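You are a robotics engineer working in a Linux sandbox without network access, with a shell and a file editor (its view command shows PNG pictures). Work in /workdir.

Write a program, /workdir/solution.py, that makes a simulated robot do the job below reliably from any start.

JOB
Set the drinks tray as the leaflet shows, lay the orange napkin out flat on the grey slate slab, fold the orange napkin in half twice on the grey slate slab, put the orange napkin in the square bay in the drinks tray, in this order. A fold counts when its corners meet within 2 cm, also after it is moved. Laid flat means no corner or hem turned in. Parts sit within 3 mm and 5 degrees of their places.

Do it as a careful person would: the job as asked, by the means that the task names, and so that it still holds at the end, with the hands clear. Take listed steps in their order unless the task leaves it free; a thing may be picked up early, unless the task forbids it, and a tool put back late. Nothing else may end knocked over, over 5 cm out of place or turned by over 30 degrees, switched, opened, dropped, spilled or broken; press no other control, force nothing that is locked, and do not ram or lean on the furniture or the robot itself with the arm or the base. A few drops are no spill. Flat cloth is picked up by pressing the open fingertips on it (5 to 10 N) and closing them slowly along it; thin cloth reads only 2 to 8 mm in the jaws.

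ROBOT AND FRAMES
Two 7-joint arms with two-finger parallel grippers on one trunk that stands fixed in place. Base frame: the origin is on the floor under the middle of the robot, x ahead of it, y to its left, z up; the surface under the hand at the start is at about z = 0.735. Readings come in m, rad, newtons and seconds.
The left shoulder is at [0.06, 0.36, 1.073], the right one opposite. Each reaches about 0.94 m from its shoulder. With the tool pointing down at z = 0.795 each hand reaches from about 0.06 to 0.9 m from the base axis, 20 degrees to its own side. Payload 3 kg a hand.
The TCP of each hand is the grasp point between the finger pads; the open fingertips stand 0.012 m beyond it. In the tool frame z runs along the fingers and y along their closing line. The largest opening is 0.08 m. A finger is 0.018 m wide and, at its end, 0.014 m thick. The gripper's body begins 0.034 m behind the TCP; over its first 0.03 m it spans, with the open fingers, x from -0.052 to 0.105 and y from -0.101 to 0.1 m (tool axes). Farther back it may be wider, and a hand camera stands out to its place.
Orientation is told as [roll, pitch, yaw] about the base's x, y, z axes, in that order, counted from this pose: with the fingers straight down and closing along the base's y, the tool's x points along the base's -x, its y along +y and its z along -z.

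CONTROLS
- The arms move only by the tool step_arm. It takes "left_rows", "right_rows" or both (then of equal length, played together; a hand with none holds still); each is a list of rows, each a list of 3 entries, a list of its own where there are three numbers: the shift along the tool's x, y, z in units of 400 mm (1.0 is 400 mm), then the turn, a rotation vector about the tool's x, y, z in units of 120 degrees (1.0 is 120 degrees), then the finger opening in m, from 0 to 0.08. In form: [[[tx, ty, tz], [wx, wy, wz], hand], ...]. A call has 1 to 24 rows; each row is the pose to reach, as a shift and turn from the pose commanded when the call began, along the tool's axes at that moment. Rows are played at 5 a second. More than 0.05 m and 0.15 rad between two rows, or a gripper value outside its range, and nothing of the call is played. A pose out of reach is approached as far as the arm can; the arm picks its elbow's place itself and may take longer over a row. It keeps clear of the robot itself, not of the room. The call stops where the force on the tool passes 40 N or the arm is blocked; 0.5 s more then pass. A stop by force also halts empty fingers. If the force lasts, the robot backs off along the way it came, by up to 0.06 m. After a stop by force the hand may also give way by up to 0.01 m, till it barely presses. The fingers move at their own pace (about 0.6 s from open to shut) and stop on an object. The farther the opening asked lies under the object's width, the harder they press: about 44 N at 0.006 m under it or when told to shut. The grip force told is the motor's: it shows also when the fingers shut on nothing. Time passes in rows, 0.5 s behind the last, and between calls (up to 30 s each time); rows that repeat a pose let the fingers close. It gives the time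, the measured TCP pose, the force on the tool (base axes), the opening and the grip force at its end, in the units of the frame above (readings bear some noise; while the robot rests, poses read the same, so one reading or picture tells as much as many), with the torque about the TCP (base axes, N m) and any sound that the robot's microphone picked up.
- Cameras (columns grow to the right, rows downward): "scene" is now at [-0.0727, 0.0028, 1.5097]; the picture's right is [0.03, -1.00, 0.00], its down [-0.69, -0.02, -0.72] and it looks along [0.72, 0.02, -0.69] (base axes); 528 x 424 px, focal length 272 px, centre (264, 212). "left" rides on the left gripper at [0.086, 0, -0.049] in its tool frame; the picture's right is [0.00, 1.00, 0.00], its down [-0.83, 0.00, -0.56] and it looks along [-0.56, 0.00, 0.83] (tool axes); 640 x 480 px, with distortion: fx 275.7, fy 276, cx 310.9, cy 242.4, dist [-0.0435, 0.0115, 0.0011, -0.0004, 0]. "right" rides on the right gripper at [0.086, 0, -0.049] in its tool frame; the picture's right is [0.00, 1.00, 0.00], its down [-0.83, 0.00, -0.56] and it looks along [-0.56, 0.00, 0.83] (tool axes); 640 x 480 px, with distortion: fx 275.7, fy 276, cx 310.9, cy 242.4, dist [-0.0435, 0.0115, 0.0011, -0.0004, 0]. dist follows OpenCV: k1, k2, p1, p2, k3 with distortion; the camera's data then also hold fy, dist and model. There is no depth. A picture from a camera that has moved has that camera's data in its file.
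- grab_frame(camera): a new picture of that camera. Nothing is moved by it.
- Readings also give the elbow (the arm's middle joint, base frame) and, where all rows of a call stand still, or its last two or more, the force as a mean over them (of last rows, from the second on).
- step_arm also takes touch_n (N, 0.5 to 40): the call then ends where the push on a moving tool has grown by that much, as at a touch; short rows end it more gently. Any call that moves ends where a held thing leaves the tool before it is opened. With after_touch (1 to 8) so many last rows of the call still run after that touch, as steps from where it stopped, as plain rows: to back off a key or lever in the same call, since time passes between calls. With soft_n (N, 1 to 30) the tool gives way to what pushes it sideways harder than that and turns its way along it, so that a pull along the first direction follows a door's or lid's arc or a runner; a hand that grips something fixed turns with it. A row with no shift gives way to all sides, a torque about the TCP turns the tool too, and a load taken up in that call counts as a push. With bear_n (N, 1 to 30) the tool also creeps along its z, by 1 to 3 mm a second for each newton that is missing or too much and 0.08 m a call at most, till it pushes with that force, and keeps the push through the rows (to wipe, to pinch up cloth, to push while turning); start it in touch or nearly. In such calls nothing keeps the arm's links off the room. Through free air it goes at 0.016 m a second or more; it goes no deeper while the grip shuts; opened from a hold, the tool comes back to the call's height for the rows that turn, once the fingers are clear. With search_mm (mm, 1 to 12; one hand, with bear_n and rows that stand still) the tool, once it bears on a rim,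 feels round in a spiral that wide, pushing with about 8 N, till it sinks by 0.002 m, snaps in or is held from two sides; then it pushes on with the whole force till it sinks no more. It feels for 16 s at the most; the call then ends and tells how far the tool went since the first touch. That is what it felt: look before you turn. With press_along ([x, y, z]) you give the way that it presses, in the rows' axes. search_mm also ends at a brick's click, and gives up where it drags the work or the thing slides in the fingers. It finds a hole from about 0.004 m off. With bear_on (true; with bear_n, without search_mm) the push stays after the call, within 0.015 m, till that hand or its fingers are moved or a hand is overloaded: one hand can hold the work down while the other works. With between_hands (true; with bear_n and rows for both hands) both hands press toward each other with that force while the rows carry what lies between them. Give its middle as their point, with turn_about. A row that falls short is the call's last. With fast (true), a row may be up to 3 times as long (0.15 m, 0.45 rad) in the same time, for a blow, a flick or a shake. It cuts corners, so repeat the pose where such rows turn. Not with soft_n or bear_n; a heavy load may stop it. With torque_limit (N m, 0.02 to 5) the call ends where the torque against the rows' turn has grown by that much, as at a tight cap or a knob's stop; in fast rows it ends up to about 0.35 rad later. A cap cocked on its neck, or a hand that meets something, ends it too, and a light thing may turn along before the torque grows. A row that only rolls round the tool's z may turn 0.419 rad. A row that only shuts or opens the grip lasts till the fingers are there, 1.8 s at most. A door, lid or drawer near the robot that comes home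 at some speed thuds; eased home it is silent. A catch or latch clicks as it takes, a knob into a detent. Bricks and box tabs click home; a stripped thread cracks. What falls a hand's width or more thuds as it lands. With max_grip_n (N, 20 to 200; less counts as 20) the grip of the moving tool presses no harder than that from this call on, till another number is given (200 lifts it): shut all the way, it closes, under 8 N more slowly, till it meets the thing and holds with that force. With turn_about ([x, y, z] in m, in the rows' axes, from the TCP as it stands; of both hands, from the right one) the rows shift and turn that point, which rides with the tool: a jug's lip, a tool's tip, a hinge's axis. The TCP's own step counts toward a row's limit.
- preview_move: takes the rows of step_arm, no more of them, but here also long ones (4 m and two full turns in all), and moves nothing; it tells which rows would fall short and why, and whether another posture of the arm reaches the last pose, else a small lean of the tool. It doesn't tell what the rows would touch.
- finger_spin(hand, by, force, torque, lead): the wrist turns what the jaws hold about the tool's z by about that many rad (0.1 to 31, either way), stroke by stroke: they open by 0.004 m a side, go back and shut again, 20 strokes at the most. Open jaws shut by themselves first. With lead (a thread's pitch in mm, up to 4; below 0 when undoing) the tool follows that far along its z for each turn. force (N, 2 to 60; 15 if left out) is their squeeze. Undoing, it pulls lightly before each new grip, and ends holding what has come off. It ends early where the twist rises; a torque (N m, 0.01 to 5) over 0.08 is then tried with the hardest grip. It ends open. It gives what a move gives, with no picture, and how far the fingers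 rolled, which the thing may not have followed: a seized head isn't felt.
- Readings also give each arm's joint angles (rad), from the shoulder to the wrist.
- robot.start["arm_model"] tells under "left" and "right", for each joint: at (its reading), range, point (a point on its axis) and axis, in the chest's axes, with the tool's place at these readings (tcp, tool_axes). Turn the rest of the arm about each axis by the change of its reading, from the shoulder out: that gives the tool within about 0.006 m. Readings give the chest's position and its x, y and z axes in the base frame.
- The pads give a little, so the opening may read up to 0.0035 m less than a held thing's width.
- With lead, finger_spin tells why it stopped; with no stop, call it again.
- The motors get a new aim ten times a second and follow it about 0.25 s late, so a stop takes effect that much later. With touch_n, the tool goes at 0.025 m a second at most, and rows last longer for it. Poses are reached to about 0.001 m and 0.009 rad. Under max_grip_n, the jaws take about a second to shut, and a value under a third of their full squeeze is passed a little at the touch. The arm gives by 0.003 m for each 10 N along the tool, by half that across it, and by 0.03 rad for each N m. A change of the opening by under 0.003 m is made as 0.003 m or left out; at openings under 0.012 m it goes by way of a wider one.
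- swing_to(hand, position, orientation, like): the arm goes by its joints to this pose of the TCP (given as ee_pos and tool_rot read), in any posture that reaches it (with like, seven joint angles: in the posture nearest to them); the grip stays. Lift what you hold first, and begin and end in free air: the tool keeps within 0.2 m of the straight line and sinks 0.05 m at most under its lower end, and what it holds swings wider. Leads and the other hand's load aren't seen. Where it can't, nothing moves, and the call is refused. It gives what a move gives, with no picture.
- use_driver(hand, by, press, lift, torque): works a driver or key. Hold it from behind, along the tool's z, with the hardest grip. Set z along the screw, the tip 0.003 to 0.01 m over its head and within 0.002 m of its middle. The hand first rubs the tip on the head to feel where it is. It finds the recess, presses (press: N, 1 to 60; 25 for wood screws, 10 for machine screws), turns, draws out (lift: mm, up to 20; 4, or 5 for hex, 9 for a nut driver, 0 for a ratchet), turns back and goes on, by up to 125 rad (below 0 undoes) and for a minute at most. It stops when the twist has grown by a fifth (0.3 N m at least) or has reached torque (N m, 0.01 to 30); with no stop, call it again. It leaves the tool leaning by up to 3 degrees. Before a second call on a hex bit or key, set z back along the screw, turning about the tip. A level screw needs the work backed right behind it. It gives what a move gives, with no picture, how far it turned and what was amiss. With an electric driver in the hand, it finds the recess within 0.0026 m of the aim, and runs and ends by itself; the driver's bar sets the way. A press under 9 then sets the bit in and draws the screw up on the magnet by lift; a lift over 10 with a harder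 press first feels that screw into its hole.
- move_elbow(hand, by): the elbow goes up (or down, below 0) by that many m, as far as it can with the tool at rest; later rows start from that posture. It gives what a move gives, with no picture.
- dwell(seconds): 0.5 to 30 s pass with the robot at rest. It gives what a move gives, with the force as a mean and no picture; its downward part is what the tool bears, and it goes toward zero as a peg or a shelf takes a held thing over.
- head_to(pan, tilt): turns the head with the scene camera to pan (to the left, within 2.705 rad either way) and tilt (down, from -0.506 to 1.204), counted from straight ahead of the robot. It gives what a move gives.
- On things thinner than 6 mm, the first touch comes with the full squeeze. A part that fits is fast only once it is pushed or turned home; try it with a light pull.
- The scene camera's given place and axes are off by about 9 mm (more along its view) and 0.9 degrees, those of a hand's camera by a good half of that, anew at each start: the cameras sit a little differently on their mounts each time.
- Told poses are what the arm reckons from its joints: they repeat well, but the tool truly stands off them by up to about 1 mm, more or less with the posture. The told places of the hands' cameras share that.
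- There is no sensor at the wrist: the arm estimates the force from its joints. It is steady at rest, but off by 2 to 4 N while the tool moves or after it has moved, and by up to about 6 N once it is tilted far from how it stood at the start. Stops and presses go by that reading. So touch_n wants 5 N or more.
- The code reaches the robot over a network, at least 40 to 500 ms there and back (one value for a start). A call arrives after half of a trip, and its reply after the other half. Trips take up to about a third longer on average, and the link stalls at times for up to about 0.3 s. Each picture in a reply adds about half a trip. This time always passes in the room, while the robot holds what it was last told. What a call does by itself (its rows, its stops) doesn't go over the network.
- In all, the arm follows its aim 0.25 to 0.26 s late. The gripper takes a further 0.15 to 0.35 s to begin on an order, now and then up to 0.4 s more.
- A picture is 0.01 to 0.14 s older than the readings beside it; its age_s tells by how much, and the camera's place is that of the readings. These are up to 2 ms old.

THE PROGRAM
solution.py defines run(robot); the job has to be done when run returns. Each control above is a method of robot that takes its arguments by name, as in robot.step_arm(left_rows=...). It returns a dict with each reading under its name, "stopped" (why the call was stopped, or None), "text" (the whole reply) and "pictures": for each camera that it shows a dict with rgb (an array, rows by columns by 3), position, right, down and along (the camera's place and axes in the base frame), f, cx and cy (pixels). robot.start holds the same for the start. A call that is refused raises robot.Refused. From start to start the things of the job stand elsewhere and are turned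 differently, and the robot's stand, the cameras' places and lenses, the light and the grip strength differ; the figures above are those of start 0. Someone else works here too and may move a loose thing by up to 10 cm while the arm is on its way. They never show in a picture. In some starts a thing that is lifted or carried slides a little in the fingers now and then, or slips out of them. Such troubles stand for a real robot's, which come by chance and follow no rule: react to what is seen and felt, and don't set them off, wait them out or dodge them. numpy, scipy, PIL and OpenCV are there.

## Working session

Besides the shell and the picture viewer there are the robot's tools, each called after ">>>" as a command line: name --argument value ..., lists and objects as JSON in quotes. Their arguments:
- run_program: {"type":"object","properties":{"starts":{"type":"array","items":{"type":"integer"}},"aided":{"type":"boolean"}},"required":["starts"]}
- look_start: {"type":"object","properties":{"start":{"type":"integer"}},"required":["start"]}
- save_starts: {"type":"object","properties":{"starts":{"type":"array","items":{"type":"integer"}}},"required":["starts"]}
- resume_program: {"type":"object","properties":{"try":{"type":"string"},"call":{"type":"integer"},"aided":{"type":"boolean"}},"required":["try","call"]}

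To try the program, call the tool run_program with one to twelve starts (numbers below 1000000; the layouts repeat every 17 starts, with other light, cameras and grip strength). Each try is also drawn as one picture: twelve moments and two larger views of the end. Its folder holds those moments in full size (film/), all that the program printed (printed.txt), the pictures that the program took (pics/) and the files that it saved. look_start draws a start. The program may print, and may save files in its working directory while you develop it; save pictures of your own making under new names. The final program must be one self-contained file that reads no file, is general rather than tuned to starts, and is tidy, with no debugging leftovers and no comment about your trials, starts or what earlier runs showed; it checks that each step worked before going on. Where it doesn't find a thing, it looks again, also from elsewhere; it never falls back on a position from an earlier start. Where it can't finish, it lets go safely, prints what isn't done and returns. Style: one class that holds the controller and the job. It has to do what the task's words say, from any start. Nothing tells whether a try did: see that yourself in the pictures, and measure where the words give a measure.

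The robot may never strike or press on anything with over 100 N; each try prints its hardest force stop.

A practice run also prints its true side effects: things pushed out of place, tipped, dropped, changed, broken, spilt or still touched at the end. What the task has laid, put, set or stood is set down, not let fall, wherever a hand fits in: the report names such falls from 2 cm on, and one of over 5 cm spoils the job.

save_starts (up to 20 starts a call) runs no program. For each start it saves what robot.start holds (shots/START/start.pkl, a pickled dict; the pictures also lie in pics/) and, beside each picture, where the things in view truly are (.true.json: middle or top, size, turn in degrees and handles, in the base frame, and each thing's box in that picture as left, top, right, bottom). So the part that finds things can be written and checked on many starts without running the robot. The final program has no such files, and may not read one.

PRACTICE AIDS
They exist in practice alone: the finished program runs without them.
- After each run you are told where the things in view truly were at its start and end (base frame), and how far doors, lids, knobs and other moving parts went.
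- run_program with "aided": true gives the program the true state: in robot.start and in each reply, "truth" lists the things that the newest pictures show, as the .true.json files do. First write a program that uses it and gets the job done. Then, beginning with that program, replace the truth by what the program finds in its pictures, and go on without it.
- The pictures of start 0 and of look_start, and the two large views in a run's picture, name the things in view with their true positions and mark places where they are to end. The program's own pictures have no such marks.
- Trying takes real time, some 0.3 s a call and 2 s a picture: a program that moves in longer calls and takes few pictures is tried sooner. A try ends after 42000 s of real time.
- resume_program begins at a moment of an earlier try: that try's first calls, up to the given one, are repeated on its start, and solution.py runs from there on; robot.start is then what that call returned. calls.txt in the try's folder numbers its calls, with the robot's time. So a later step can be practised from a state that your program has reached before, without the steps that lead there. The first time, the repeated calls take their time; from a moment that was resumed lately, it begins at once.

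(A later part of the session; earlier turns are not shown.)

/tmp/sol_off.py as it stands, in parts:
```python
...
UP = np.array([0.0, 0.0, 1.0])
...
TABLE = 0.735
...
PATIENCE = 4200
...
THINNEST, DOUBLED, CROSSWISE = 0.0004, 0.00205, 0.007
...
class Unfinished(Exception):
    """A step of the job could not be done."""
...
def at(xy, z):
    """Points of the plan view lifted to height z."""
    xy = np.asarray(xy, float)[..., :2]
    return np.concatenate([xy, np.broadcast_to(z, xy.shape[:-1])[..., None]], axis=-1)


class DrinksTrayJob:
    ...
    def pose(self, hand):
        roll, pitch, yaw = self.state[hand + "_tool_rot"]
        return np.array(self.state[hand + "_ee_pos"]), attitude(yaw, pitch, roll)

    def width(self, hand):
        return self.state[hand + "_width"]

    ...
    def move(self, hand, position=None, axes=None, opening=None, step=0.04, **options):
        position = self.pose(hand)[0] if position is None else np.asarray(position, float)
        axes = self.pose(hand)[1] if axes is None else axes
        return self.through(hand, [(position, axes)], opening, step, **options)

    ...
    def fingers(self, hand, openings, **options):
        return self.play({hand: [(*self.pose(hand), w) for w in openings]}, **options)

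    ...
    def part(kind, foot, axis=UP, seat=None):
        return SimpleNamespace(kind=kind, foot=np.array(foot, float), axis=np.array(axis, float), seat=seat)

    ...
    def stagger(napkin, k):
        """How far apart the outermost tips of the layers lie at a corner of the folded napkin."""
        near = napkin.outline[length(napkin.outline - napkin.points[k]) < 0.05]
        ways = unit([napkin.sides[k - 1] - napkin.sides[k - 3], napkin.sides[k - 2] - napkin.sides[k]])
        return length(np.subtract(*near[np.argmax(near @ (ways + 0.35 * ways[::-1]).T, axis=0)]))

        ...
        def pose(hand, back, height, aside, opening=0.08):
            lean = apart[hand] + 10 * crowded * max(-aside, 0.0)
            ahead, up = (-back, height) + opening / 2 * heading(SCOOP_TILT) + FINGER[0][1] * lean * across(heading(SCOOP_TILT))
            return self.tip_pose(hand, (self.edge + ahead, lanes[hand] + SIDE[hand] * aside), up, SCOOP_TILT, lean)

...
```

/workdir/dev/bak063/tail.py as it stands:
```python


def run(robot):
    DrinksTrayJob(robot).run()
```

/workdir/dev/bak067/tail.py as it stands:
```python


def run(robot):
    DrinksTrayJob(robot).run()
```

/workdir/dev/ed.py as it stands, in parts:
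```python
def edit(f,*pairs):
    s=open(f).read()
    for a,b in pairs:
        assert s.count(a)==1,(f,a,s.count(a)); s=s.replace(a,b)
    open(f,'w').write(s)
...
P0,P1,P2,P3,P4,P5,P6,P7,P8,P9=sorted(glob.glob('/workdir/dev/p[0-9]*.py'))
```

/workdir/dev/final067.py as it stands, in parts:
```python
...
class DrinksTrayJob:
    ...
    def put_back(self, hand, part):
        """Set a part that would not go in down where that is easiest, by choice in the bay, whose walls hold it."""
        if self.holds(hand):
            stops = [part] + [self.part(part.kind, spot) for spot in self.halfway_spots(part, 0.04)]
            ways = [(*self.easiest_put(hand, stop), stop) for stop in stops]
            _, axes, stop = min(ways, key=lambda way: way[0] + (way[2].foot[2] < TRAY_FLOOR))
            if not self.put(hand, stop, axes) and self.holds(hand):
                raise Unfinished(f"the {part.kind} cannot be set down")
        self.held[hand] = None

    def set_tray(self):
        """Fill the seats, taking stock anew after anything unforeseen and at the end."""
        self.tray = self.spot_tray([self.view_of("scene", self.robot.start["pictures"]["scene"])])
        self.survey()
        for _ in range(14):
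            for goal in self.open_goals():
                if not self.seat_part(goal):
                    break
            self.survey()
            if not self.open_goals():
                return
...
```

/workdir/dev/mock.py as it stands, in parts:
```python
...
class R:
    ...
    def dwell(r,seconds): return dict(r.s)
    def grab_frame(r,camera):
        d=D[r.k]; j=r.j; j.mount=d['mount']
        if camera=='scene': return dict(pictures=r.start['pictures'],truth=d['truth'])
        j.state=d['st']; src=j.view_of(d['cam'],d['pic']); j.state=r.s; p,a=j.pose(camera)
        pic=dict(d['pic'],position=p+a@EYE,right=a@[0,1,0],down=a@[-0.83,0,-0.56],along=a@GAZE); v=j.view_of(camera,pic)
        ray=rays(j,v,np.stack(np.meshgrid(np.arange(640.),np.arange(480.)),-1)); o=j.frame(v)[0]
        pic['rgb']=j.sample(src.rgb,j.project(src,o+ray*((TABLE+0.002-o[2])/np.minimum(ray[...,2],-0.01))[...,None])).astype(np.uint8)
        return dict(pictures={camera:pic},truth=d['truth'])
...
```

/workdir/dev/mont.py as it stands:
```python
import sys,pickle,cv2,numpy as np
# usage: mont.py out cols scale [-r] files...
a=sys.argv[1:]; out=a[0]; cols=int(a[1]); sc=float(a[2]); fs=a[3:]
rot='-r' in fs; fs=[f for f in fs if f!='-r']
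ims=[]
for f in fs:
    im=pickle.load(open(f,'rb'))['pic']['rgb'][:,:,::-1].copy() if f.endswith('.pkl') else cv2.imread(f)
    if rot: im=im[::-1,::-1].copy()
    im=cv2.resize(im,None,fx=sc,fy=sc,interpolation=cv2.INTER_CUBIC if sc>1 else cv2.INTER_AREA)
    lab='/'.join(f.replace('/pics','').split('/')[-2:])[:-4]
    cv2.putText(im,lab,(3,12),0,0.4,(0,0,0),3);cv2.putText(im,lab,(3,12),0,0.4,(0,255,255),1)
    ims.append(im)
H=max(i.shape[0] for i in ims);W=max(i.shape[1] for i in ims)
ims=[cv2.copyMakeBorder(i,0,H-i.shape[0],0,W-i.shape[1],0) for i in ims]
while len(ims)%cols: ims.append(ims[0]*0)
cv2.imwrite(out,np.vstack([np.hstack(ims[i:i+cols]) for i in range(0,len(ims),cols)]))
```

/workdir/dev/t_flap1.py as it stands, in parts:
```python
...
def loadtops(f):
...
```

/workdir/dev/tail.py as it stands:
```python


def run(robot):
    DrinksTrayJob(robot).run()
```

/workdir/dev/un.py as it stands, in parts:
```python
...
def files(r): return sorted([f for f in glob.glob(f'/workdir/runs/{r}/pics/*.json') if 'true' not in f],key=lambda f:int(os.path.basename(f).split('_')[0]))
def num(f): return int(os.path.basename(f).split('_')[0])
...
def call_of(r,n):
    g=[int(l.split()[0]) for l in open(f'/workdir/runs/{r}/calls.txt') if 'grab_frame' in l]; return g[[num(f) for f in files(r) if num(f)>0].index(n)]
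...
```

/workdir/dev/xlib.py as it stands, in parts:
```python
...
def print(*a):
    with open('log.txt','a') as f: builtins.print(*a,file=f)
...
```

View /workdir/v/a.png

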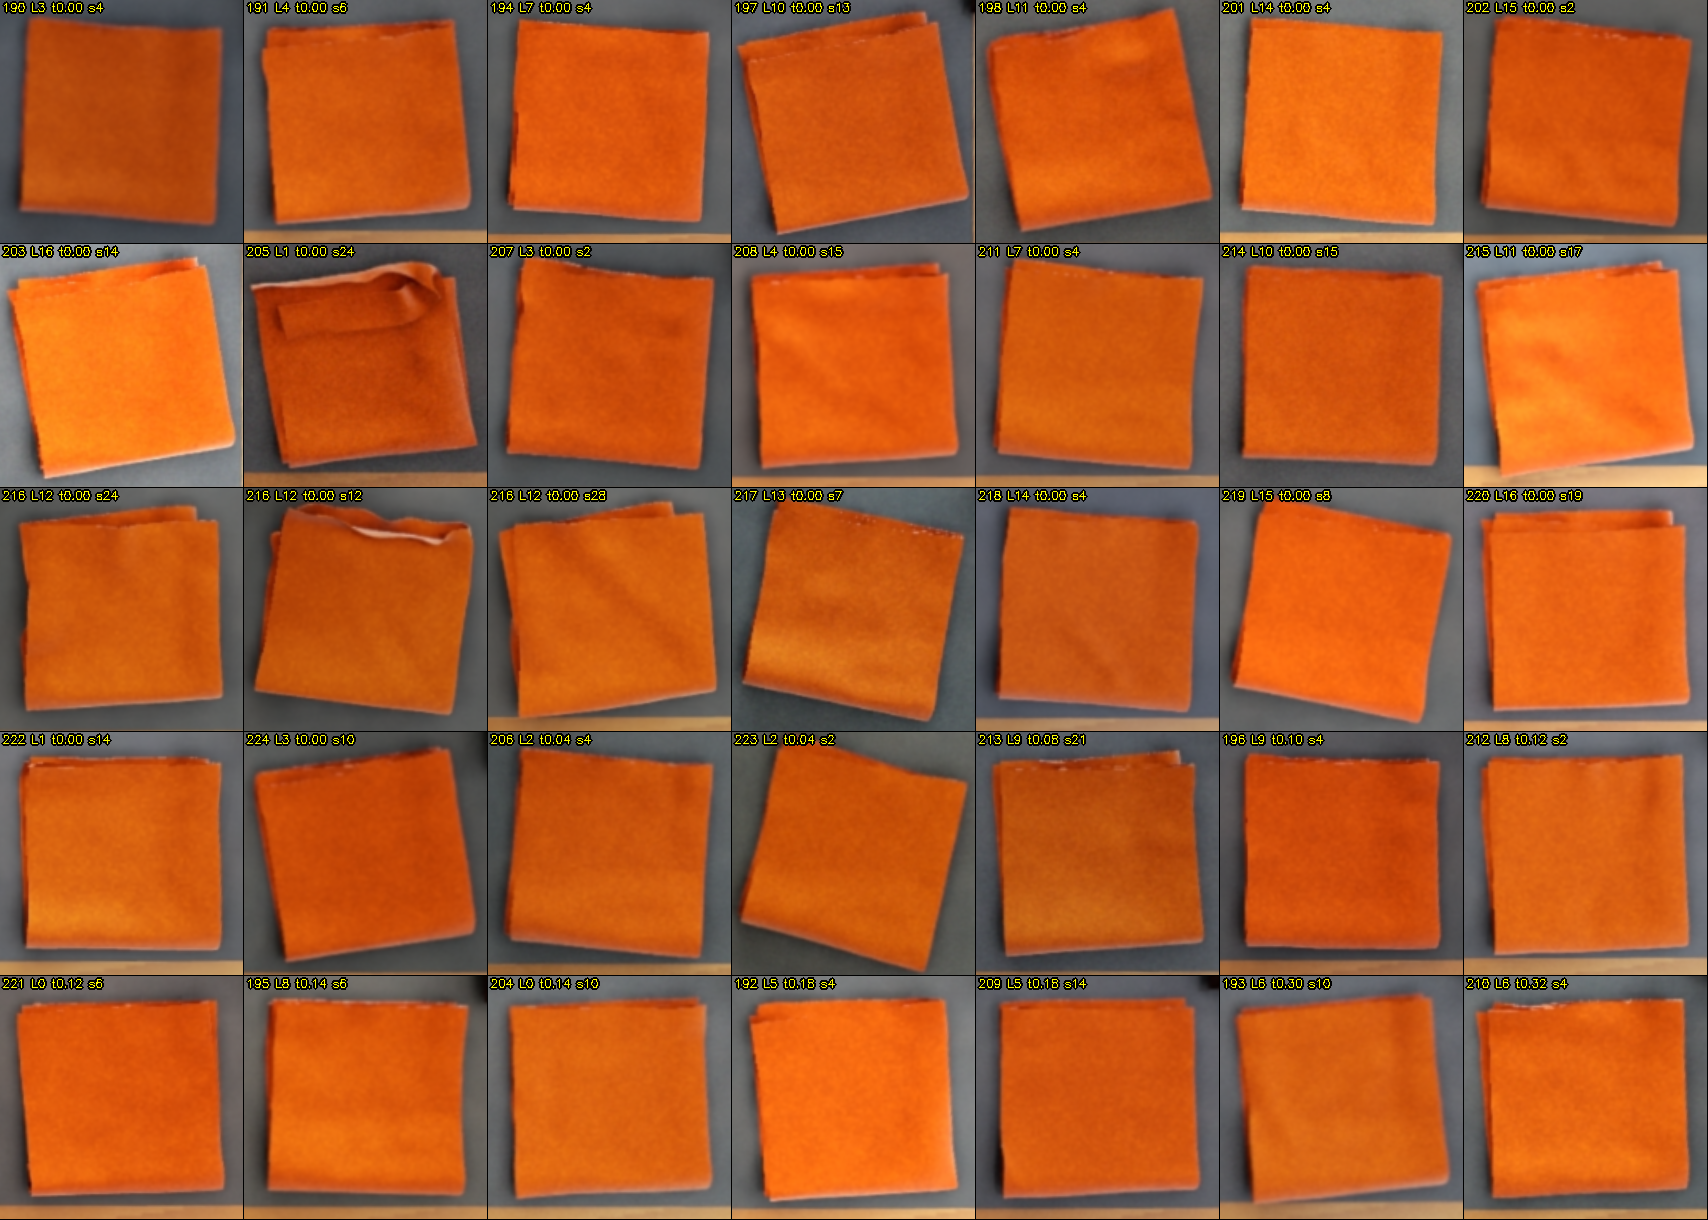

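```bash
cd /workdir; ls runs/067_start216/film | head -30; ls runs/067_start216/pics | grep -c true; ls runs/063_start202 runs/058_start190; grep -l corners -r runs/067_start214 | head -3; cat dev/t_f2.py | head -40
```

```text
00_0s.png
01_113s.png
02_261s.png
03_639s.png
04_983s.png
05_1452s.png
06_1916s.png
07_2580s.png
08_2847s.png
09_3231s.png
10_3587s.png
11_4338s.png
0
runs/058_start190:
calls.txt
film.png
printed.txt
solution.py
state.pk

runs/063_start202:
calls.txt
film.png
printed.txt
solution.py
state.pk
runs/067_start214/solution.py
import sys,glob,json,numpy as np
for r in sorted(sum((glob.glob(f'/workdir/runs/{a}*') for a in sys.argv[1:]),[])):
    try: L=open(r+'/log.txt').read().split('\n')
    except OSError: continue
    for i,l in enumerate(L):
        if l.startswith('REL shut left') and L[i+1].startswith('REL shut right'):
            b=next((x for x in L[i::-1] if x.startswith('C ')),None)
            if not b: continue
            o=float(b.split('open')[1].split()[0])
            if o>.7: continue
            e=next((x for x in L[i:] if x.startswith('C ')),'gaps')
            c=np.array(json.loads(b[b.index('[['):b.index(']]')+2])); n=c[np.argsort(c[:,0])[:2]]-[510,0,0]; n[:,1]-=n[0,1]
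            print(r[-12:],n.tolist(),b.split('gaps')[1][:10],l[14:],'R',L[i+1].split()[3],'->',e.split('gaps')[1])
```

```bash
cd /workdir; cat dev/t_225.py | head -30; grep -n -i -m5 -E "left the|stopp|leav" runs/067_start225/calls.txt | cut -c1-200; sed -n 60,64p runs/067_start225/calls.txt | cut -c1-200; cat dev/t_skim.py | head -20
```

```text
exec(open('/workdir/dev/un.py').read())
r='067_start225'
calls={int(l.split()[0]):l.split()[1] for l in open(f'/workdir/runs/{r}/calls.txt')}
g=[int(l.split()[0]) for l in open(f'/workdir/runs/{r}/calls.txt') if 'grab_frame' in l]
F=[f for f in files(r) if num(f)>0]; j=job(); s=''
for f,c in list(zip(F,g))[:120]:
    v=uview(j,f); P=v.tool[0]; s+=f'{v.n}{v.camera[0]} c{c} t{float(calls[c]):.0f} ({P[0]:.2f},{P[1]:.2f},{P[2]:.2f}) | '
print(s)
60 113.9 s grab_frame
61 119.4 s step_arm
62 120.2 s step_arm
63 120.3 s grab_frame
64 121.4 s step_arm
# plans the whole tray offline and tells where the low carry ends
exec(open('/workdir/dev/off.py').read())
import time
for r in sys.argv[1:]:
    f=sorted(glob.glob(f'/workdir/runs/{r}/*tdecanter.pkl'))[0]
    j,v=full(f); j.parts=v.d['parts']; j.tray=v.d['tray']; j.held={h:None for h in HANDS}; out=[]
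    for g in j.open_goals():
        c=[p for p in j.of_kind(g.kind) if p.seat is None]
        if not c: out.append('none'); continue
        p=j.plan_step(c,g); pos,ax=[q[0] for q in j.grip_poses(p.part,p.pitch,p.take)]
        j.pose=lambda h:(pos,ax); j.width=lambda h:GRIPS[g.kind][1]; j.parts=[q for q in j.parts if q is not p.part]; j.note_held(p.hand,p.part)
        got=[]; j.through=lambda h,ps,**k:got.append(ps[-1][0]); t=time.time()
        j.skim(p.hand,j.grip_poses(p.goal,p.pitch,p.put)[0][0]+0.033*UP); j.held[p.hand]=None
        out.append(f"{g.kind[0]}{p.cost:.1f}{'' if p.goal is g else 'R'} {pos[0]*100:.0f}>{(got or [pos])[0][0]*100:.0f}"); j.parts.append(g)
    print(r[-3:],' | '.join(out),round(time.time()-t,2))
```

```bash
cd /workdir; grep -n "def travel" -B2 -A48 solution.py | cut -c1-190
```

```text
786-                for s in np.linspace(0, 1, count)]
787-
788:    def travel(self, hand, position, axes, opening=None):
789-        """Rise as little as clears everything on the way, go over and sink to the pose."""
790-        position, (here, facing) = np.asarray(position, float), self.pose(hand)
791-        points = self.obstacles()
792-        lowest = max(here[2], position[2])
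793-        for height in np.arange(lowest, max(lowest, 1.06) + 0.001, 0.015):
794-            route = self.sweep(hand, (at(here, height), facing), (at(position, height), axes), 16)
795-            if all(self.passes(hand, pose, points) for pose in route):
796-                break
797-        rise = self.line(self.pose(hand), route[0], self.rows_needed(self.pose(hand), route[0], 0.03), self.opening[hand])
798-        opening = self.opening[hand] if opening is None else opening
799-        rows = sum(max(length(b[0] - a[0]) / 0.04, length(turn_between(a[1], b[1])) / 0.13) for a, b in zip(route, route[1:]))
800-        over = [(*pose, opening) for pose in self.sweep(hand, route[0], route[-1], int(rows) + 2)]
801-        sink = self.line(route[-1], (position, axes), self.rows_needed(route[-1], (position, axes), 0.025), opening)
802-        return self.play({hand: rise + over + over[-1:] + sink})
803-
804-    def passes(self, hand, pose, points):
805-        if self.held[hand]:
806-            load = self.surface_points(self.carried(hand, pose))
807-            centre = load.mean(axis=0)
808-            under = length((points - centre)[:, :2]) < length((load - centre)[:, :2]).max() + 0.015
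809-            if points[under, 2].max(initial=TABLE) + 0.012 > load[:, 2].min():
810-                return False
811-        return self.clearance(hand, pose[0][None], pose[1][None], 0.07, points)[0] > 0.018
812-
813-    def swing_arm(self, hand, position, axes, posture=None):
814-        """Go by the joints to this pose, in the posture nearest to a given one; False if the arm cannot."""
815-        options = {"like": list(posture)} if posture else {}
816-        angles = Rotation.from_matrix(axes @ FINGERS_DOWN).as_euler("xyz")
817-        try:
818-            self.state.update(self.robot.swing_to(hand=hand, position=position.tolist(), orientation=angles.tolist(), **options))
819-        except self.robot.Refused:
820-            return False
821-        return True
822-
823-    def park(self, hand):
824-        """Bring a hand out of the way, and its arm back to an easy posture."""
825-        rest = np.array([0.38, SIDE[hand] * 0.56, 1.03])
826-        axes = attitude(self.easy_yaw(hand, rest))
827-        if length(self.pose(hand)[0] - rest) > 0.02:
828-            self.travel(hand, rest, axes)
829-        x, _, z = self.pose(hand)[0]
830-        if z > TABLE + (0.08 if x < 0.52 else 0.2) and np.abs(np.subtract(self.state[hand + "_joint angles"], REST_POSTURE)).max() > 0.5:
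831-            if not self.swing_arm(hand, rest, axes, REST_POSTURE) and self.swing_arm(hand, rest, axes):
832-                self.swing_arm(hand, rest, axes, REST_POSTURE)
833-
834-    def make_room_for(self, hand):
835-        self.park(OTHER[hand])
836-        joints = self.state[hand + "_joint angles"]
```

```bash
cd /workdir; python3 dev/t_225.py | cut -c1-3800 | tr '|' '\n' | sed -n 28,75p | tr '\n' '|'; cat dev/build.sh
```

```text
 95r c76 t155 (0.67,-0.36,0.78) | 98r c79 t158 (0.66,-0.36,0.78) | 102r c82 t163 (0.73,-0.12,0.82) | 109r c88 t169 (0.73,-0.12,0.83) | 111r c90 t175 (0.57,-0.37,0.79) | 114r c93 t178 (0.58,-0.37,0.76) | 118r c96 t181 (0.58,-0.37,0.76) | 121r c99 t186 (0.73,-0.12,0.84) | 128r c105 t193 (0.73,-0.12,0.85) | 131r c107 t203 (0.62,-0.28,0.82) | 134r c110 t206 (0.62,-0.28,0.78) | 137r c113 t209 (0.62,-0.28,0.78) | 141r c116 t216 (0.84,-0.20,0.83) | 147r c122 t223 (0.84,-0.20,0.83) | 150r c124 t233 (0.63,-0.20,0.82) | 153r c127 t237 (0.63,-0.20,0.78) | 156r c130 t239 (0.63,-0.20,0.78) | 159r c133 t244 (0.84,-0.26,0.82) | 166r c139 t255 (0.84,-0.26,0.83) | 169r c141 t265 (0.62,0.03,0.82) | 172r c144 t268 (0.62,0.03,0.78) | 175r c147 t271 (0.62,0.03,0.78) | 178r c150 t276 (0.78,-0.20,0.82) | 185r c156 t287 (0.78,-0.20,0.83) | 187r c158 t294 (0.63,-0.06,0.82) | 191r c161 t298 (0.63,-0.06,0.78) | 194r c164 t301 (0.63,-0.06,0.78) | 200l c169 t314 (0.66,0.07,0.98) | 202l c171 t317 (0.68,-0.10,0.95) | 204l c173 t322 (0.74,0.07,0.98) | 206l c175 t326 (0.73,-0.03,0.94) | 208l c177 t329 (0.60,0.01,0.94) | 214r c182 t343 (0.66,-0.11,0.98) | 216r c184 t346 (0.64,-0.37,0.98) | 218r c186 t350 (0.74,-0.27,0.98) | 221r c188 t355 (0.73,-0.13,0.94) | 223r c190 t358 (0.59,-0.36,0.95) | 225r c192 t361 (0.79,-0.39,0.96) | 230l c196 t386 (0.55,0.08,0.92) | 232l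 c198 t388 (0.51,0.18,0.91) | 234l c200 t392 (0.59,0.17,0.91) | 240r c205 t414 (0.84,-0.19,0.91) | 242r c207 t418 (0.80,-0.28,0.90) | 244r c209 t423 (0.84,-0.17,0.90) | 248r c212 t435 (0.84,-0.24,0.91) | 250r c214 t438 (0.80,-0.33,0.90) | 252r c216 t442 (0.79,-0.25,0.90) | 255r c218 t456 (0.56,0.10,0.82) |#!/bin/bash
cd /workdir
if [ -z "$1" ]; then cat dev/p[0-9]*.py dev/tail.py | sed '/^ *self\.\(rel\|note\)(/d; s/except Mishap as mishap/except Mishap/' > solution.py; else cat dev/p[0-9]*.py dev/xlib.py $(for f in "$@"; do echo dev/$f; done) > solution.py; fi
python3 dev/lint.py
```

```bash
cd /workdir; sed -n 160,170p runs/067_start225/calls.txt | cut -c1-200; cat > solution.py <<'E'
def run(robot):
    s = robot.start
    print(s["time_s"], s["stopped"], s["right_ee_pos"], s["right_width"], s["text"][-300:])
    for k in range(7):
        robot.grab_frame(camera="right")
        robot.grab_frame(camera="scene")
    print(robot.dwell(seconds=0.5)["time_s"])
E
```

```text
160 297.5 s step_arm
161 297.6 s grab_frame
162 298.5 s step_arm
163 300.7 s step_arm
164 300.8 s grab_frame
165 303.2 s step_arm
166 304.3 s step_arm
167 309.7 s step_arm
168 314.3 s step_arm
169 314.4 s grab_frame
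170 317.4 s step_arm
```

>>> resume_program --try "067_start225" --call 165

```text
start 225: the program ran to its end; ended at 307 s after 15 calls; force stops 0; side effects: aperitif glass2 is still touched; picture: runs/068_start225/film.png
truly, at the start (base frame, m): walnut drinks tray middle [0.787, -0.091, 0.746], turned -95.0 degrees; walnut wine decanter middle [0.877, -0.354, 0.799], turned -11.0 degrees; amber glass stopper middle [0.614, -0.13, 0.753], turned 113.0 degrees; green liqueur glass middle [0.559, 0.097, 0.762], turned -105.0 degrees; green liqueur glass middle [0.621, 0.028, 0.762], turned 128.0 degrees; green liqueur glass middle [0.628, -0.059, 0.762], turned 58.0 degrees; green liqueur glass middle [0.547, -0.119, 0.762], turned 57.0 degrees; green liqueur glass middle [0.622, -0.281, 0.762], turned 0.0 degrees; green liqueur glass middle [0.628, -0.203, 0.762], turned -123.0 degrees; yellow olive pot middle [0.668, -0.357, 0.759], turned -78.0 degrees; yellow pot lid middle [0.577, -0.367, 0.75], turned 25.0 degrees; orange napkin middle [0.728, 0.286, 0.75], its own corners [[0.766, 0.341, 0.736], [0.786, 0.238, 0.736], [0.677, 0.166, 0.736], [0.679, 0.39, 0.737]], 40% lying open; grey slate slab top [0.72, 0.313, 0.735], turned 0.0 degrees; square bay in the drinks tray top [0.795, 0.003, 0.743], turned -95.0 degrees; wooden stopper ring middle [0.738, -0.342, 0.743], turned -90.0 degrees; brass acorn cap middle [0.785, 0.515, 0.747], turned -90.0 degrees
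truly, at the end (base frame, m): walnut drinks tray middle [0.787, -0.091, 0.746], turned -95.0 degrees; walnut wine decanter middle [0.831, -0.131, 0.807], turned -23.0 degrees; amber glass stopper middle [0.831, -0.131, 0.876], turned -133.0 degrees; green liqueur glass middle [0.559, 0.097, 0.762], turned -105.0 degrees; green liqueur glass middle [0.779, -0.197, 0.77], turned 120.0 degrees; green liqueur glass middle [0.651, -0.151, 0.765], turned 55.0 degrees; green liqueur glass middle [0.547, -0.119, 0.762], turned 57.0 degrees; green liqueur glass middle [0.837, -0.257, 0.77], turned -78.0 degrees; yellow olive pot middle [0.734, -0.124, 0.767], turned -109.0 degrees; yellow pot lid middle [0.733, -0.124, 0.799], turned 47.0 degrees; orange napkin middle [0.728, 0.286, 0.75], its own corners [[0.766, 0.341, 0.736], [0.786, 0.238, 0.736], [0.677, 0.166, 0.736], [0.679, 0.39, 0.737]], 40% lying open; grey slate slab top [0.72, 0.313, 0.735], turned 0.0 degrees; square bay in the drinks tray top [0.795, 0.003, 0.743], turned -95.0 degrees; wooden stopper ring middle [0.738, -0.342, 0.743], turned -90.0 degrees; leaflet middle [1.025, -0.048, 0.868], turned -91.0 degrees; small round cheese middle [0.58, 0.742, 0.756], turned 120.0 degrees
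303.2 stopped in row 8 (right hand): the held thing left the tool; the commanded pose is now the measured one [0.6463, -0.1366, 0.8024] 0.0278 ts allow a turn about the tool's z of: [2.443, -4.363]
chest position: [0.0001, 0.0001, 1.073]
chest axes: [[1.0, 0.0, 0.0], [0.0, 1.0, -0.0001], [0.0, 0.0001, 1.0]]
head pan, tilt: [0.031, 0.766]
stopped in row 8 (right hand): the held thing left the tool; the commanded pose is now the measured one
306.5
```

```bash
cd /workdir; cp dev/final067.py solution.py; ls runs/068_start225/pics | tr '\n' ' '; python3 dev/mont.py v/a.png 4 0.7 $(ls runs/068_start225/pics/*right.png | head -8)
```

```text
197_right.json 197_right.png 198_scene.json 198_scene.png 199_right.json 199_right.png 200_scene.json 200_scene.png 201_right.json 201_right.png 202_scene.json 202_scene.png 203_right.json 203_right.png 204_scene.json 204_scene.png 205_right.json 205_right.png 206_scene.json 206_scene.png 207_right.json 207_right.png 208_scene.json 208_scene.png 209_right.json 209_right.png 210_scene.json 210_scene.png 
```

View /workdir/v/a.png

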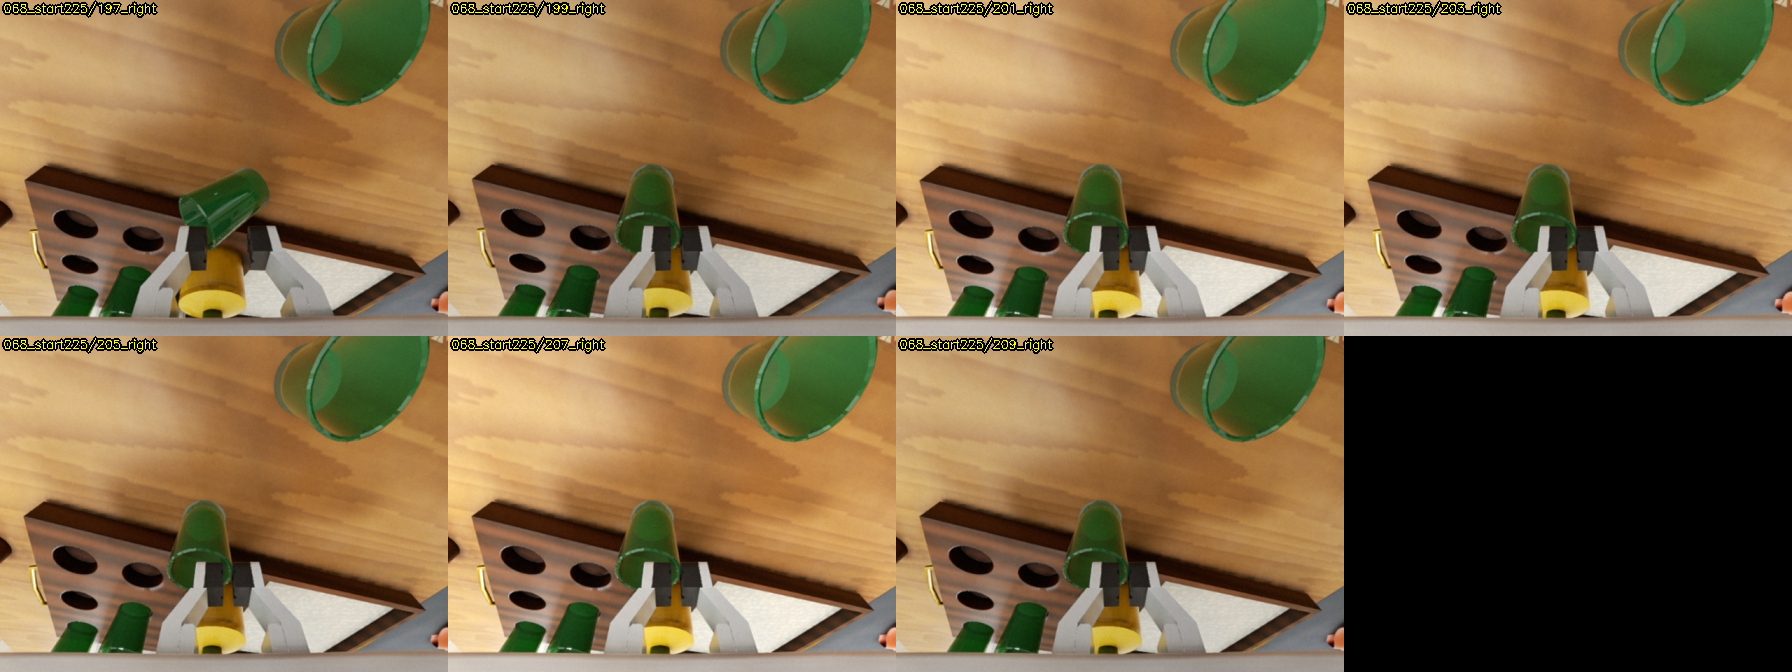

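```bash
cd /workdir; cat > solution.py <<'E'
def run(robot):
    s = robot.start
    print(s["time_s"], s["stopped"], s["right_ee_pos"], s["right_width"], s["right_grasp_force"])
    robot.grab_frame(camera="right")
    robot.grab_frame(camera="scene")
E
```

```text
(no output)
```

>>> resume_program --try "067_start225" --call 167

```text
start 225: the program ran to its end; ended at 310 s after 2 calls; force stops 0; side effects: aperitif glass2 is still touched; picture: runs/069_start225/film.png
truly, at the start (base frame, m): walnut drinks tray middle [0.787, -0.091, 0.746], turned -95.0 degrees; walnut wine decanter middle [0.877, -0.354, 0.799], turned -11.0 degrees; amber glass stopper middle [0.614, -0.13, 0.753], turned 113.0 degrees; green liqueur glass middle [0.559, 0.097, 0.762], turned -105.0 degrees; green liqueur glass middle [0.621, 0.028, 0.762], turned 128.0 degrees; green liqueur glass middle [0.628, -0.059, 0.762], turned 58.0 degrees; green liqueur glass middle [0.547, -0.119, 0.762], turned 57.0 degrees; green liqueur glass middle [0.622, -0.281, 0.762], turned 0.0 degrees; green liqueur glass middle [0.628, -0.203, 0.762], turned -123.0 degrees; yellow olive pot middle [0.668, -0.357, 0.759], turned -78.0 degrees; yellow pot lid middle [0.577, -0.367, 0.75], turned 25.0 degrees; orange napkin middle [0.728, 0.286, 0.75], its own corners [[0.766, 0.341, 0.736], [0.786, 0.238, 0.736], [0.677, 0.166, 0.736], [0.679, 0.39, 0.737]], 40% lying open; grey slate slab top [0.72, 0.313, 0.735], turned 0.0 degrees; square bay in the drinks tray top [0.795, 0.003, 0.743], turned -95.0 degrees; wooden stopper ring middle [0.738, -0.342, 0.743], turned -90.0 degrees; brass acorn cap middle [0.785, 0.515, 0.747], turned -90.0 degrees
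truly, at the end (base frame, m): walnut drinks tray middle [0.787, -0.091, 0.746], turned -95.0 degrees; walnut wine decanter middle [0.831, -0.131, 0.807], turned -23.0 degrees; amber glass stopper middle [0.831, -0.131, 0.876], turned -133.0 degrees; green liqueur glass middle [0.559, 0.097, 0.762], turned -105.0 degrees; green liqueur glass middle [0.779, -0.197, 0.77], turned 120.0 degrees; green liqueur glass middle [0.385, -0.576, 0.993], turned 53.0 degrees; green liqueur glass middle [0.547, -0.119, 0.762], turned 57.0 degrees; green liqueur glass middle [0.842, -0.202, 0.77], turned 8.0 degrees; green liqueur glass middle [0.837, -0.257, 0.77], turned -78.0 degrees; yellow olive pot middle [0.734, -0.124, 0.767], turned -109.0 degrees; yellow pot lid middle [0.733, -0.124, 0.799], turned 47.0 degrees; orange napkin middle [0.728, 0.286, 0.75], its own corners [[0.766, 0.341, 0.736], [0.786, 0.238, 0.736], [0.677, 0.166, 0.736], [0.679, 0.39, 0.737]], 40% lying open; grey slate slab top [0.72, 0.313, 0.735], turned 0.0 degrees; square bay in the drinks tray top [0.795, 0.003, 0.743], turned -95.0 degrees; small round cheese middle [0.58, 0.742, 0.756], turned 120.0 degrees; green roof middle [0.645, 0.597, 0.759], turned -90.0 degrees
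309.7 None [0.3799, -0.5608, 1.0301] 0.0054 30.2
```

```bash
cd /workdir
python3 - <<'E'
exec(open('/workdir/dev/ed.py').read())
edit(P6,('''                raise Unfinished(f"the {part.kind} cannot be set down")
        self.held[hand] = None
''','''                raise Unfinished(f"the {part.kind} cannot be set down")
        if self.held[hand]:
            self.come_clear(hand)

    def come_clear(self, hand):
        """Leave a part that has slipped; if the jaws have caught it by its rim, see it stand before they open."""
        self.held[hand] = None
        self.fingers(hand, [0.0] * 2)
        if self.width(hand) > THINNEST:
            self.move(hand, at(self.pose(hand)[0], TABLE), step=0.004, touch_n=6)
            self.fingers(hand, [self.width(hand) + 0.01] * 2)
            self.move(hand, self.pose(hand)[0] + 0.04 * UP, step=0.005)
'''))
E
cat dev/ed.py; cat dev/xp.py | head -60; cat dev/x25.py | head -30; cat dev/tail.py
```

```text
def edit(f,*pairs):
    s=open(f).read()
    for a,b in pairs:
        assert s.count(a)==1,(f,a,s.count(a)); s=s.replace(a,b)
    open(f,'w').write(s)
def swap(f,start,end,new):
    s=open(f).read(); a=s.index(start); b=s.index(end,a) if end else len(s); open(f,'w').write(s[:a]+new+s[b:])
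import glob
P0,P1,P2,P3,P4,P5,P6,P7,P8,P9=sorted(glob.glob('/workdir/dev/p[0-9]*.py'))
import glob,traceback
class XP(X):
    def look(s,c):
        v=super().look(c)
        if s.slab is not None: s.ntop=s.n; s.tell(s.tag)
        return v
    def tell(s,tag):
        try:
            n=s.nap(); C=s.corners()
            print('SHOT',s.n,tag,s.state['time_s'],'open',n['lies_open'],'top',n['top_z'],np.round((C-[0,0,TABLE])*1e3).astype(int).tolist(),'sides',np.round(length(C-np.roll(C,1,0))*1e3))
        except Exception as e: print('SHOT',s.n,tag,'no truth')
    def mark(s,a,b):
        f=glob.glob(f'{s.ntop:03d}*.pkl')[0]; d=pickle.load(open(f,'rb')); d.setdefault('marks',[]).append((a,b)); pickle.dump(d,open(f,'wb'))
    def survey_napkin(s):
        s.tag='top'; n=super().survey_napkin(); s.tag='mid'
        print(f'NAP {n.share:.2f}',n.whole.astype(int),np.round(length(n.sides)*1e3).astype(int)); return n
    def pinch(s,h,spot,axes,*a):
        if axes is not None: d=axes[:2,1]*s.opening[h]/2; s.mark(spot-d,spot+d)
        try: super().pinch(h,spot,axes,*a)
        finally: s.log('pinch',h)
    def drag(s,a,b,*k): s.mark(a,b); super().drag(a,b,*k)
    def hang(s,*a):
        r=super().hang(*a); print(f'SPAN {r:.3f}'); return r
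    ROUNDS=24; ntop=0
    def study(s,cams):
        n=s.ntop; s.tag='study'
        for c in cams: s.look(c)
        s.tag='mid'; s.ntop=n
    def corner_below(s,*a):
        s.tag='low'
        try: return super().corner_below(*a)
        finally: s.tag='mid'
    def gaps(s,m):
        C=s.corners(); D=length(C[:,None]-C[None]); print('GAPS',m,np.sort(np.round(D[np.triu_indices(4,1)]*1e3).astype(int)))
    def note(s,m):
        if isinstance(m,Exception): print('MISHAP',m,[f.name for f in traceback.extract_tb(m.__traceback__)][1:],s.state['time_s'])
        else: print('NOTE',*m)
    def find_slab(s):
        super().find_slab(); print('INIT',s.slab.ravel(),s.stage,s.state['time_s']); s.keep()
    def prepare(s):
        try: s.set_tray()
        except Unfinished as e: print('TRAY',e); raise
        s.tag='start'; s.find_slab(s.view_from_above(np.array([0.69,s.tray[1]+0.37])))
        print('INIT',s.slab.ravel(),s.stage,s.state['time_s']); s.keep()
    KEEP=('mount','white','tray','parts','leaflet','heap','slab','stage','lanes')
    def keep(s): pickle.dump({k:getattr(s,k) for k in s.KEEP},open('state.pk','wb'))
    @classmethod
    def resume(cls,robot,run):
        st=pickle.load(open(f'/workdir/shots/{int(run.split("start")[1])%17}/start.pkl','rb')); st.pop('pictures'); st.update({k:v for k,v in robot.start.items() if k!='pictures'})
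        st.update(robot.dwell(seconds=0.5))
        s=cls(SimpleNamespace(start=st)); s.robot=robot; s.__dict__.update(pickle.load(open(f'/workdir/runs/{run}/state.pk','rb'))); s.keep()
        s.opening={h:0.0 if s.width(h)<0.012 else min(0.08,s.width(h)) for h in HANDS}; print('INIT'); return s
def guarded(f):
    def run(robot):
        try: f(robot)
        except Exception: print('CRASH',traceback.format_exc()[-700:])
    return run
class XT(XF):
    def keep(s): pass
@guarded
def run(robot):
    import os
    r='058_start'+os.getcwd().split('start')[-1]
    st=pickle.load(open('/workdir/shots/0/start.pkl','rb')); st.pop('pictures'); st.update({k:v for k,v in robot.start.items() if k!='pictures'})
    st.update(robot.dwell(seconds=0.5))
    s=XT(SimpleNamespace(start=st)); s.robot=robot; d=pickle.load(open(f'/workdir/dev/{r}.pk','rb')); part=d.pop('part'); hand=d.pop('hand'); s.__dict__.update(d)
    s.opening={h:0.0 if s.held[h] else min(0.08,s.width(h)) for h in HANDS}
    goal=s.open_goals()[0]
    if not s.put(hand,goal,s.pose(hand)[1]): s.put_back(hand,part); print('BACK')
    else: print('CONFIRM',s.confirm(SimpleNamespace(hand=hand,goal=goal)))
    s.park(hand); s.tag='end'; s.look('scene')


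def run(robot):
    DrinksTrayJob(robot).run()
```

```bash
cd /workdir; cat dev/t_un.py; python3 - <<'E'
exec(open('/workdir/dev/un.py').read())
print([os.path.basename(f)[:-5] for f in files('067_start216') if 1040<num(f)<1110])
E
```

```text
# contact sheet of the top views of unaided runs
exec(open('/workdir/dev/off.py').read())
import json
from PIL import Image
def views(r):
    j=job(); out=[]
    for f in sorted(glob.glob(f'{r}/pics/*.json'),key=lambda f:int(os.path.basename(f).split('_')[0])):
        if 'true' in f: continue
        d=json.load(open(f))
        if 'left' in f and abs(d['position'][2]-TABLE-0.33)<0.004 and d['along'][2]<-0.97:
            d['rgb']=np.array(Image.open(f[:-5]+'.png').convert('RGB')); out.append((os.path.basename(f).split('_')[0],j.view_of('scene',d)))
    return j,out
if __name__=='__main__':
    ims=[]; N=int(os.environ.get('N',14))
    for a in sys.argv[1:]:
        r=glob.glob(f'/workdir/runs/{a}')[0]; j,vs=views(r); row=[]
        for n,v in vs:
            y=v.origin[1]; g=j.grid((0.49,y-0.18),(0.89,y+0.18),0.0036)
            row.append(label(j.plan_view(v,at(g,TABLE+0.002))[0][::-1,::-1],r[-3:]+':'+n))
        row=row[-N:] if os.environ.get('LAST','1')=='1' else row[1:]
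        while len(row)%N: row.append(row[0]*0)
        ims+=row
    save(ims,N)
['1042_left', '1043_right', '1059_left', '1061_left', '1070_left', '1077_left', '1096_left', '1098_left', '1103_left']
```

```bash
cd /workdir; python3 dev/mont.py v/a.png 3 0.8 $(for n in 1059 1061 1070 1077 1096 1098; do ls runs/067_start216/pics/${n}_left.png; done); python3 - <<'E'
exec(open('/workdir/dev/un.py').read())
a,b=call_of('067_start216',1077),call_of('067_start216',1098)
print([l.strip() for l in open('/workdir/runs/067_start216/calls.txt') if a<=int(l.split()[0])<=b])
E
```

```text
['1012 2621.4 s grab_frame', '1013 2625.2 s swing_to', '1014 2627.5 s swing_to', '1015 2629.5 s step_arm', '1016 2630.7 s step_arm', '1017 2634.4 s step_arm', '1018 2638.9 s step_arm', '1019 2640.2 s step_arm', '1020 2643.4 s step_arm', '1021 2648.8 s step_arm', '1022 2650.1 s step_arm', '1023 2654.3 s step_arm', '1024 2655.8 s step_arm', '1025 2658.0 s step_arm', '1026 2663.4 s step_arm', '1027 2665.0 s step_arm', '1028 2669.9 s swing_to', '1029 2676.5 s step_arm', '1030 2677.2 s step_arm', '1031 2677.3 s grab_frame', '1032 2678.9 s step_arm', '1033 2679.0 s grab_frame']
```

View /workdir/v/a.png

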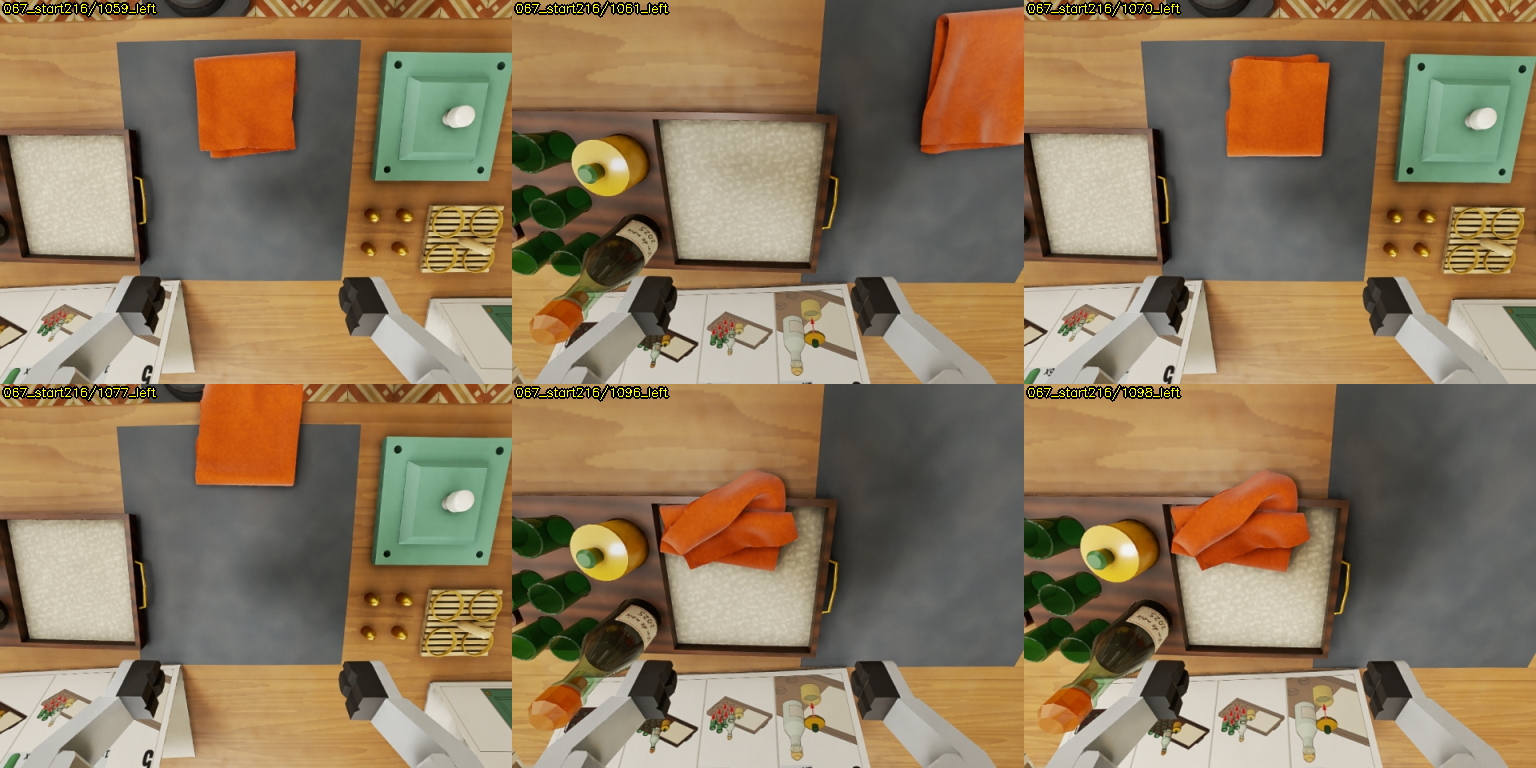

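```bash
cd /workdir; cat > dev/t_tight2.py <<'E'
exec(open('/workdir/dev/t_flap1.py').read().split("if __name__")[0])
A=[];B=[]
for f in sorted(glob.glob('/workdir/dev/tops/*.pk')):
    j,res=loadtops(f); r=os.path.basename(f)[-6:-3]; prev=0
    for k,v,n,h in res:
        st=[int(round(j.stagger(n,i)*1e3)) for i in range(4)]
        if k=='top' and 0.44<n.share<0.6 and prev>0.9: A.append((r,st))
        if k=='bay': B.append((r,st))
        prev=n.share
print('fold1',[(r,s) for r,s in A if max(s)>12], len(A))
print('bay',[(r,s) for r,s in B if max(s)>16], len(B))
E
python3 dev/t_tight2.py 2>&1 | cut -c1-1500
```

```text
fold1 [('192', [4, 19, 13, 2]), ('193', [6, 18, 6, 4]), ('195', [4, 25, 4, 4]), ('198', [3, 17, 4, 6]), ('205', [4, 6, 8, 18]), ('208', [4, 13, 2, 4]), ('210', [3, 21, 4, 6]), ('211', [4, 17, 4, 2]), ('212', [4, 19, 10, 6]), ('216', [3, 37, 4, 6]), ('216', [6, 19, 6, 6]), ('223', [2, 13, 4, 4])] 37
bay [('197', [8, 4, 2, 17]), ('197', [8, 4, 4, 17]), ('197', [8, 4, 2, 17]), ('205', [2, 6, 2, 27]), ('205', [2, 6, 2, 27]), ('205', [3, 6, 4, 29]), ('208', [4, 4, 4, 17]), ('209', [4, 2, 2, 17]), ('213', [4, 4, 2, 20]), ('213', [4, 4, 4, 21]), ('213', [4, 4, 2, 20]), ('215', [6, 2, 6, 17]), ('215', [4, 4, 4, 17]), ('215', [6, 2, 2, 19]), ('216', [4, 40, 49, 28]), ('216', [4, 40, 48, 29]), ('216', [4, 4, 4, 28]), ('216', [4, 4, 4, 26]), ('216', [4, 4, 4, 23]), ('220', [13, 4, 4, 17]), ('220', [13, 2, 4, 17])] 101
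```

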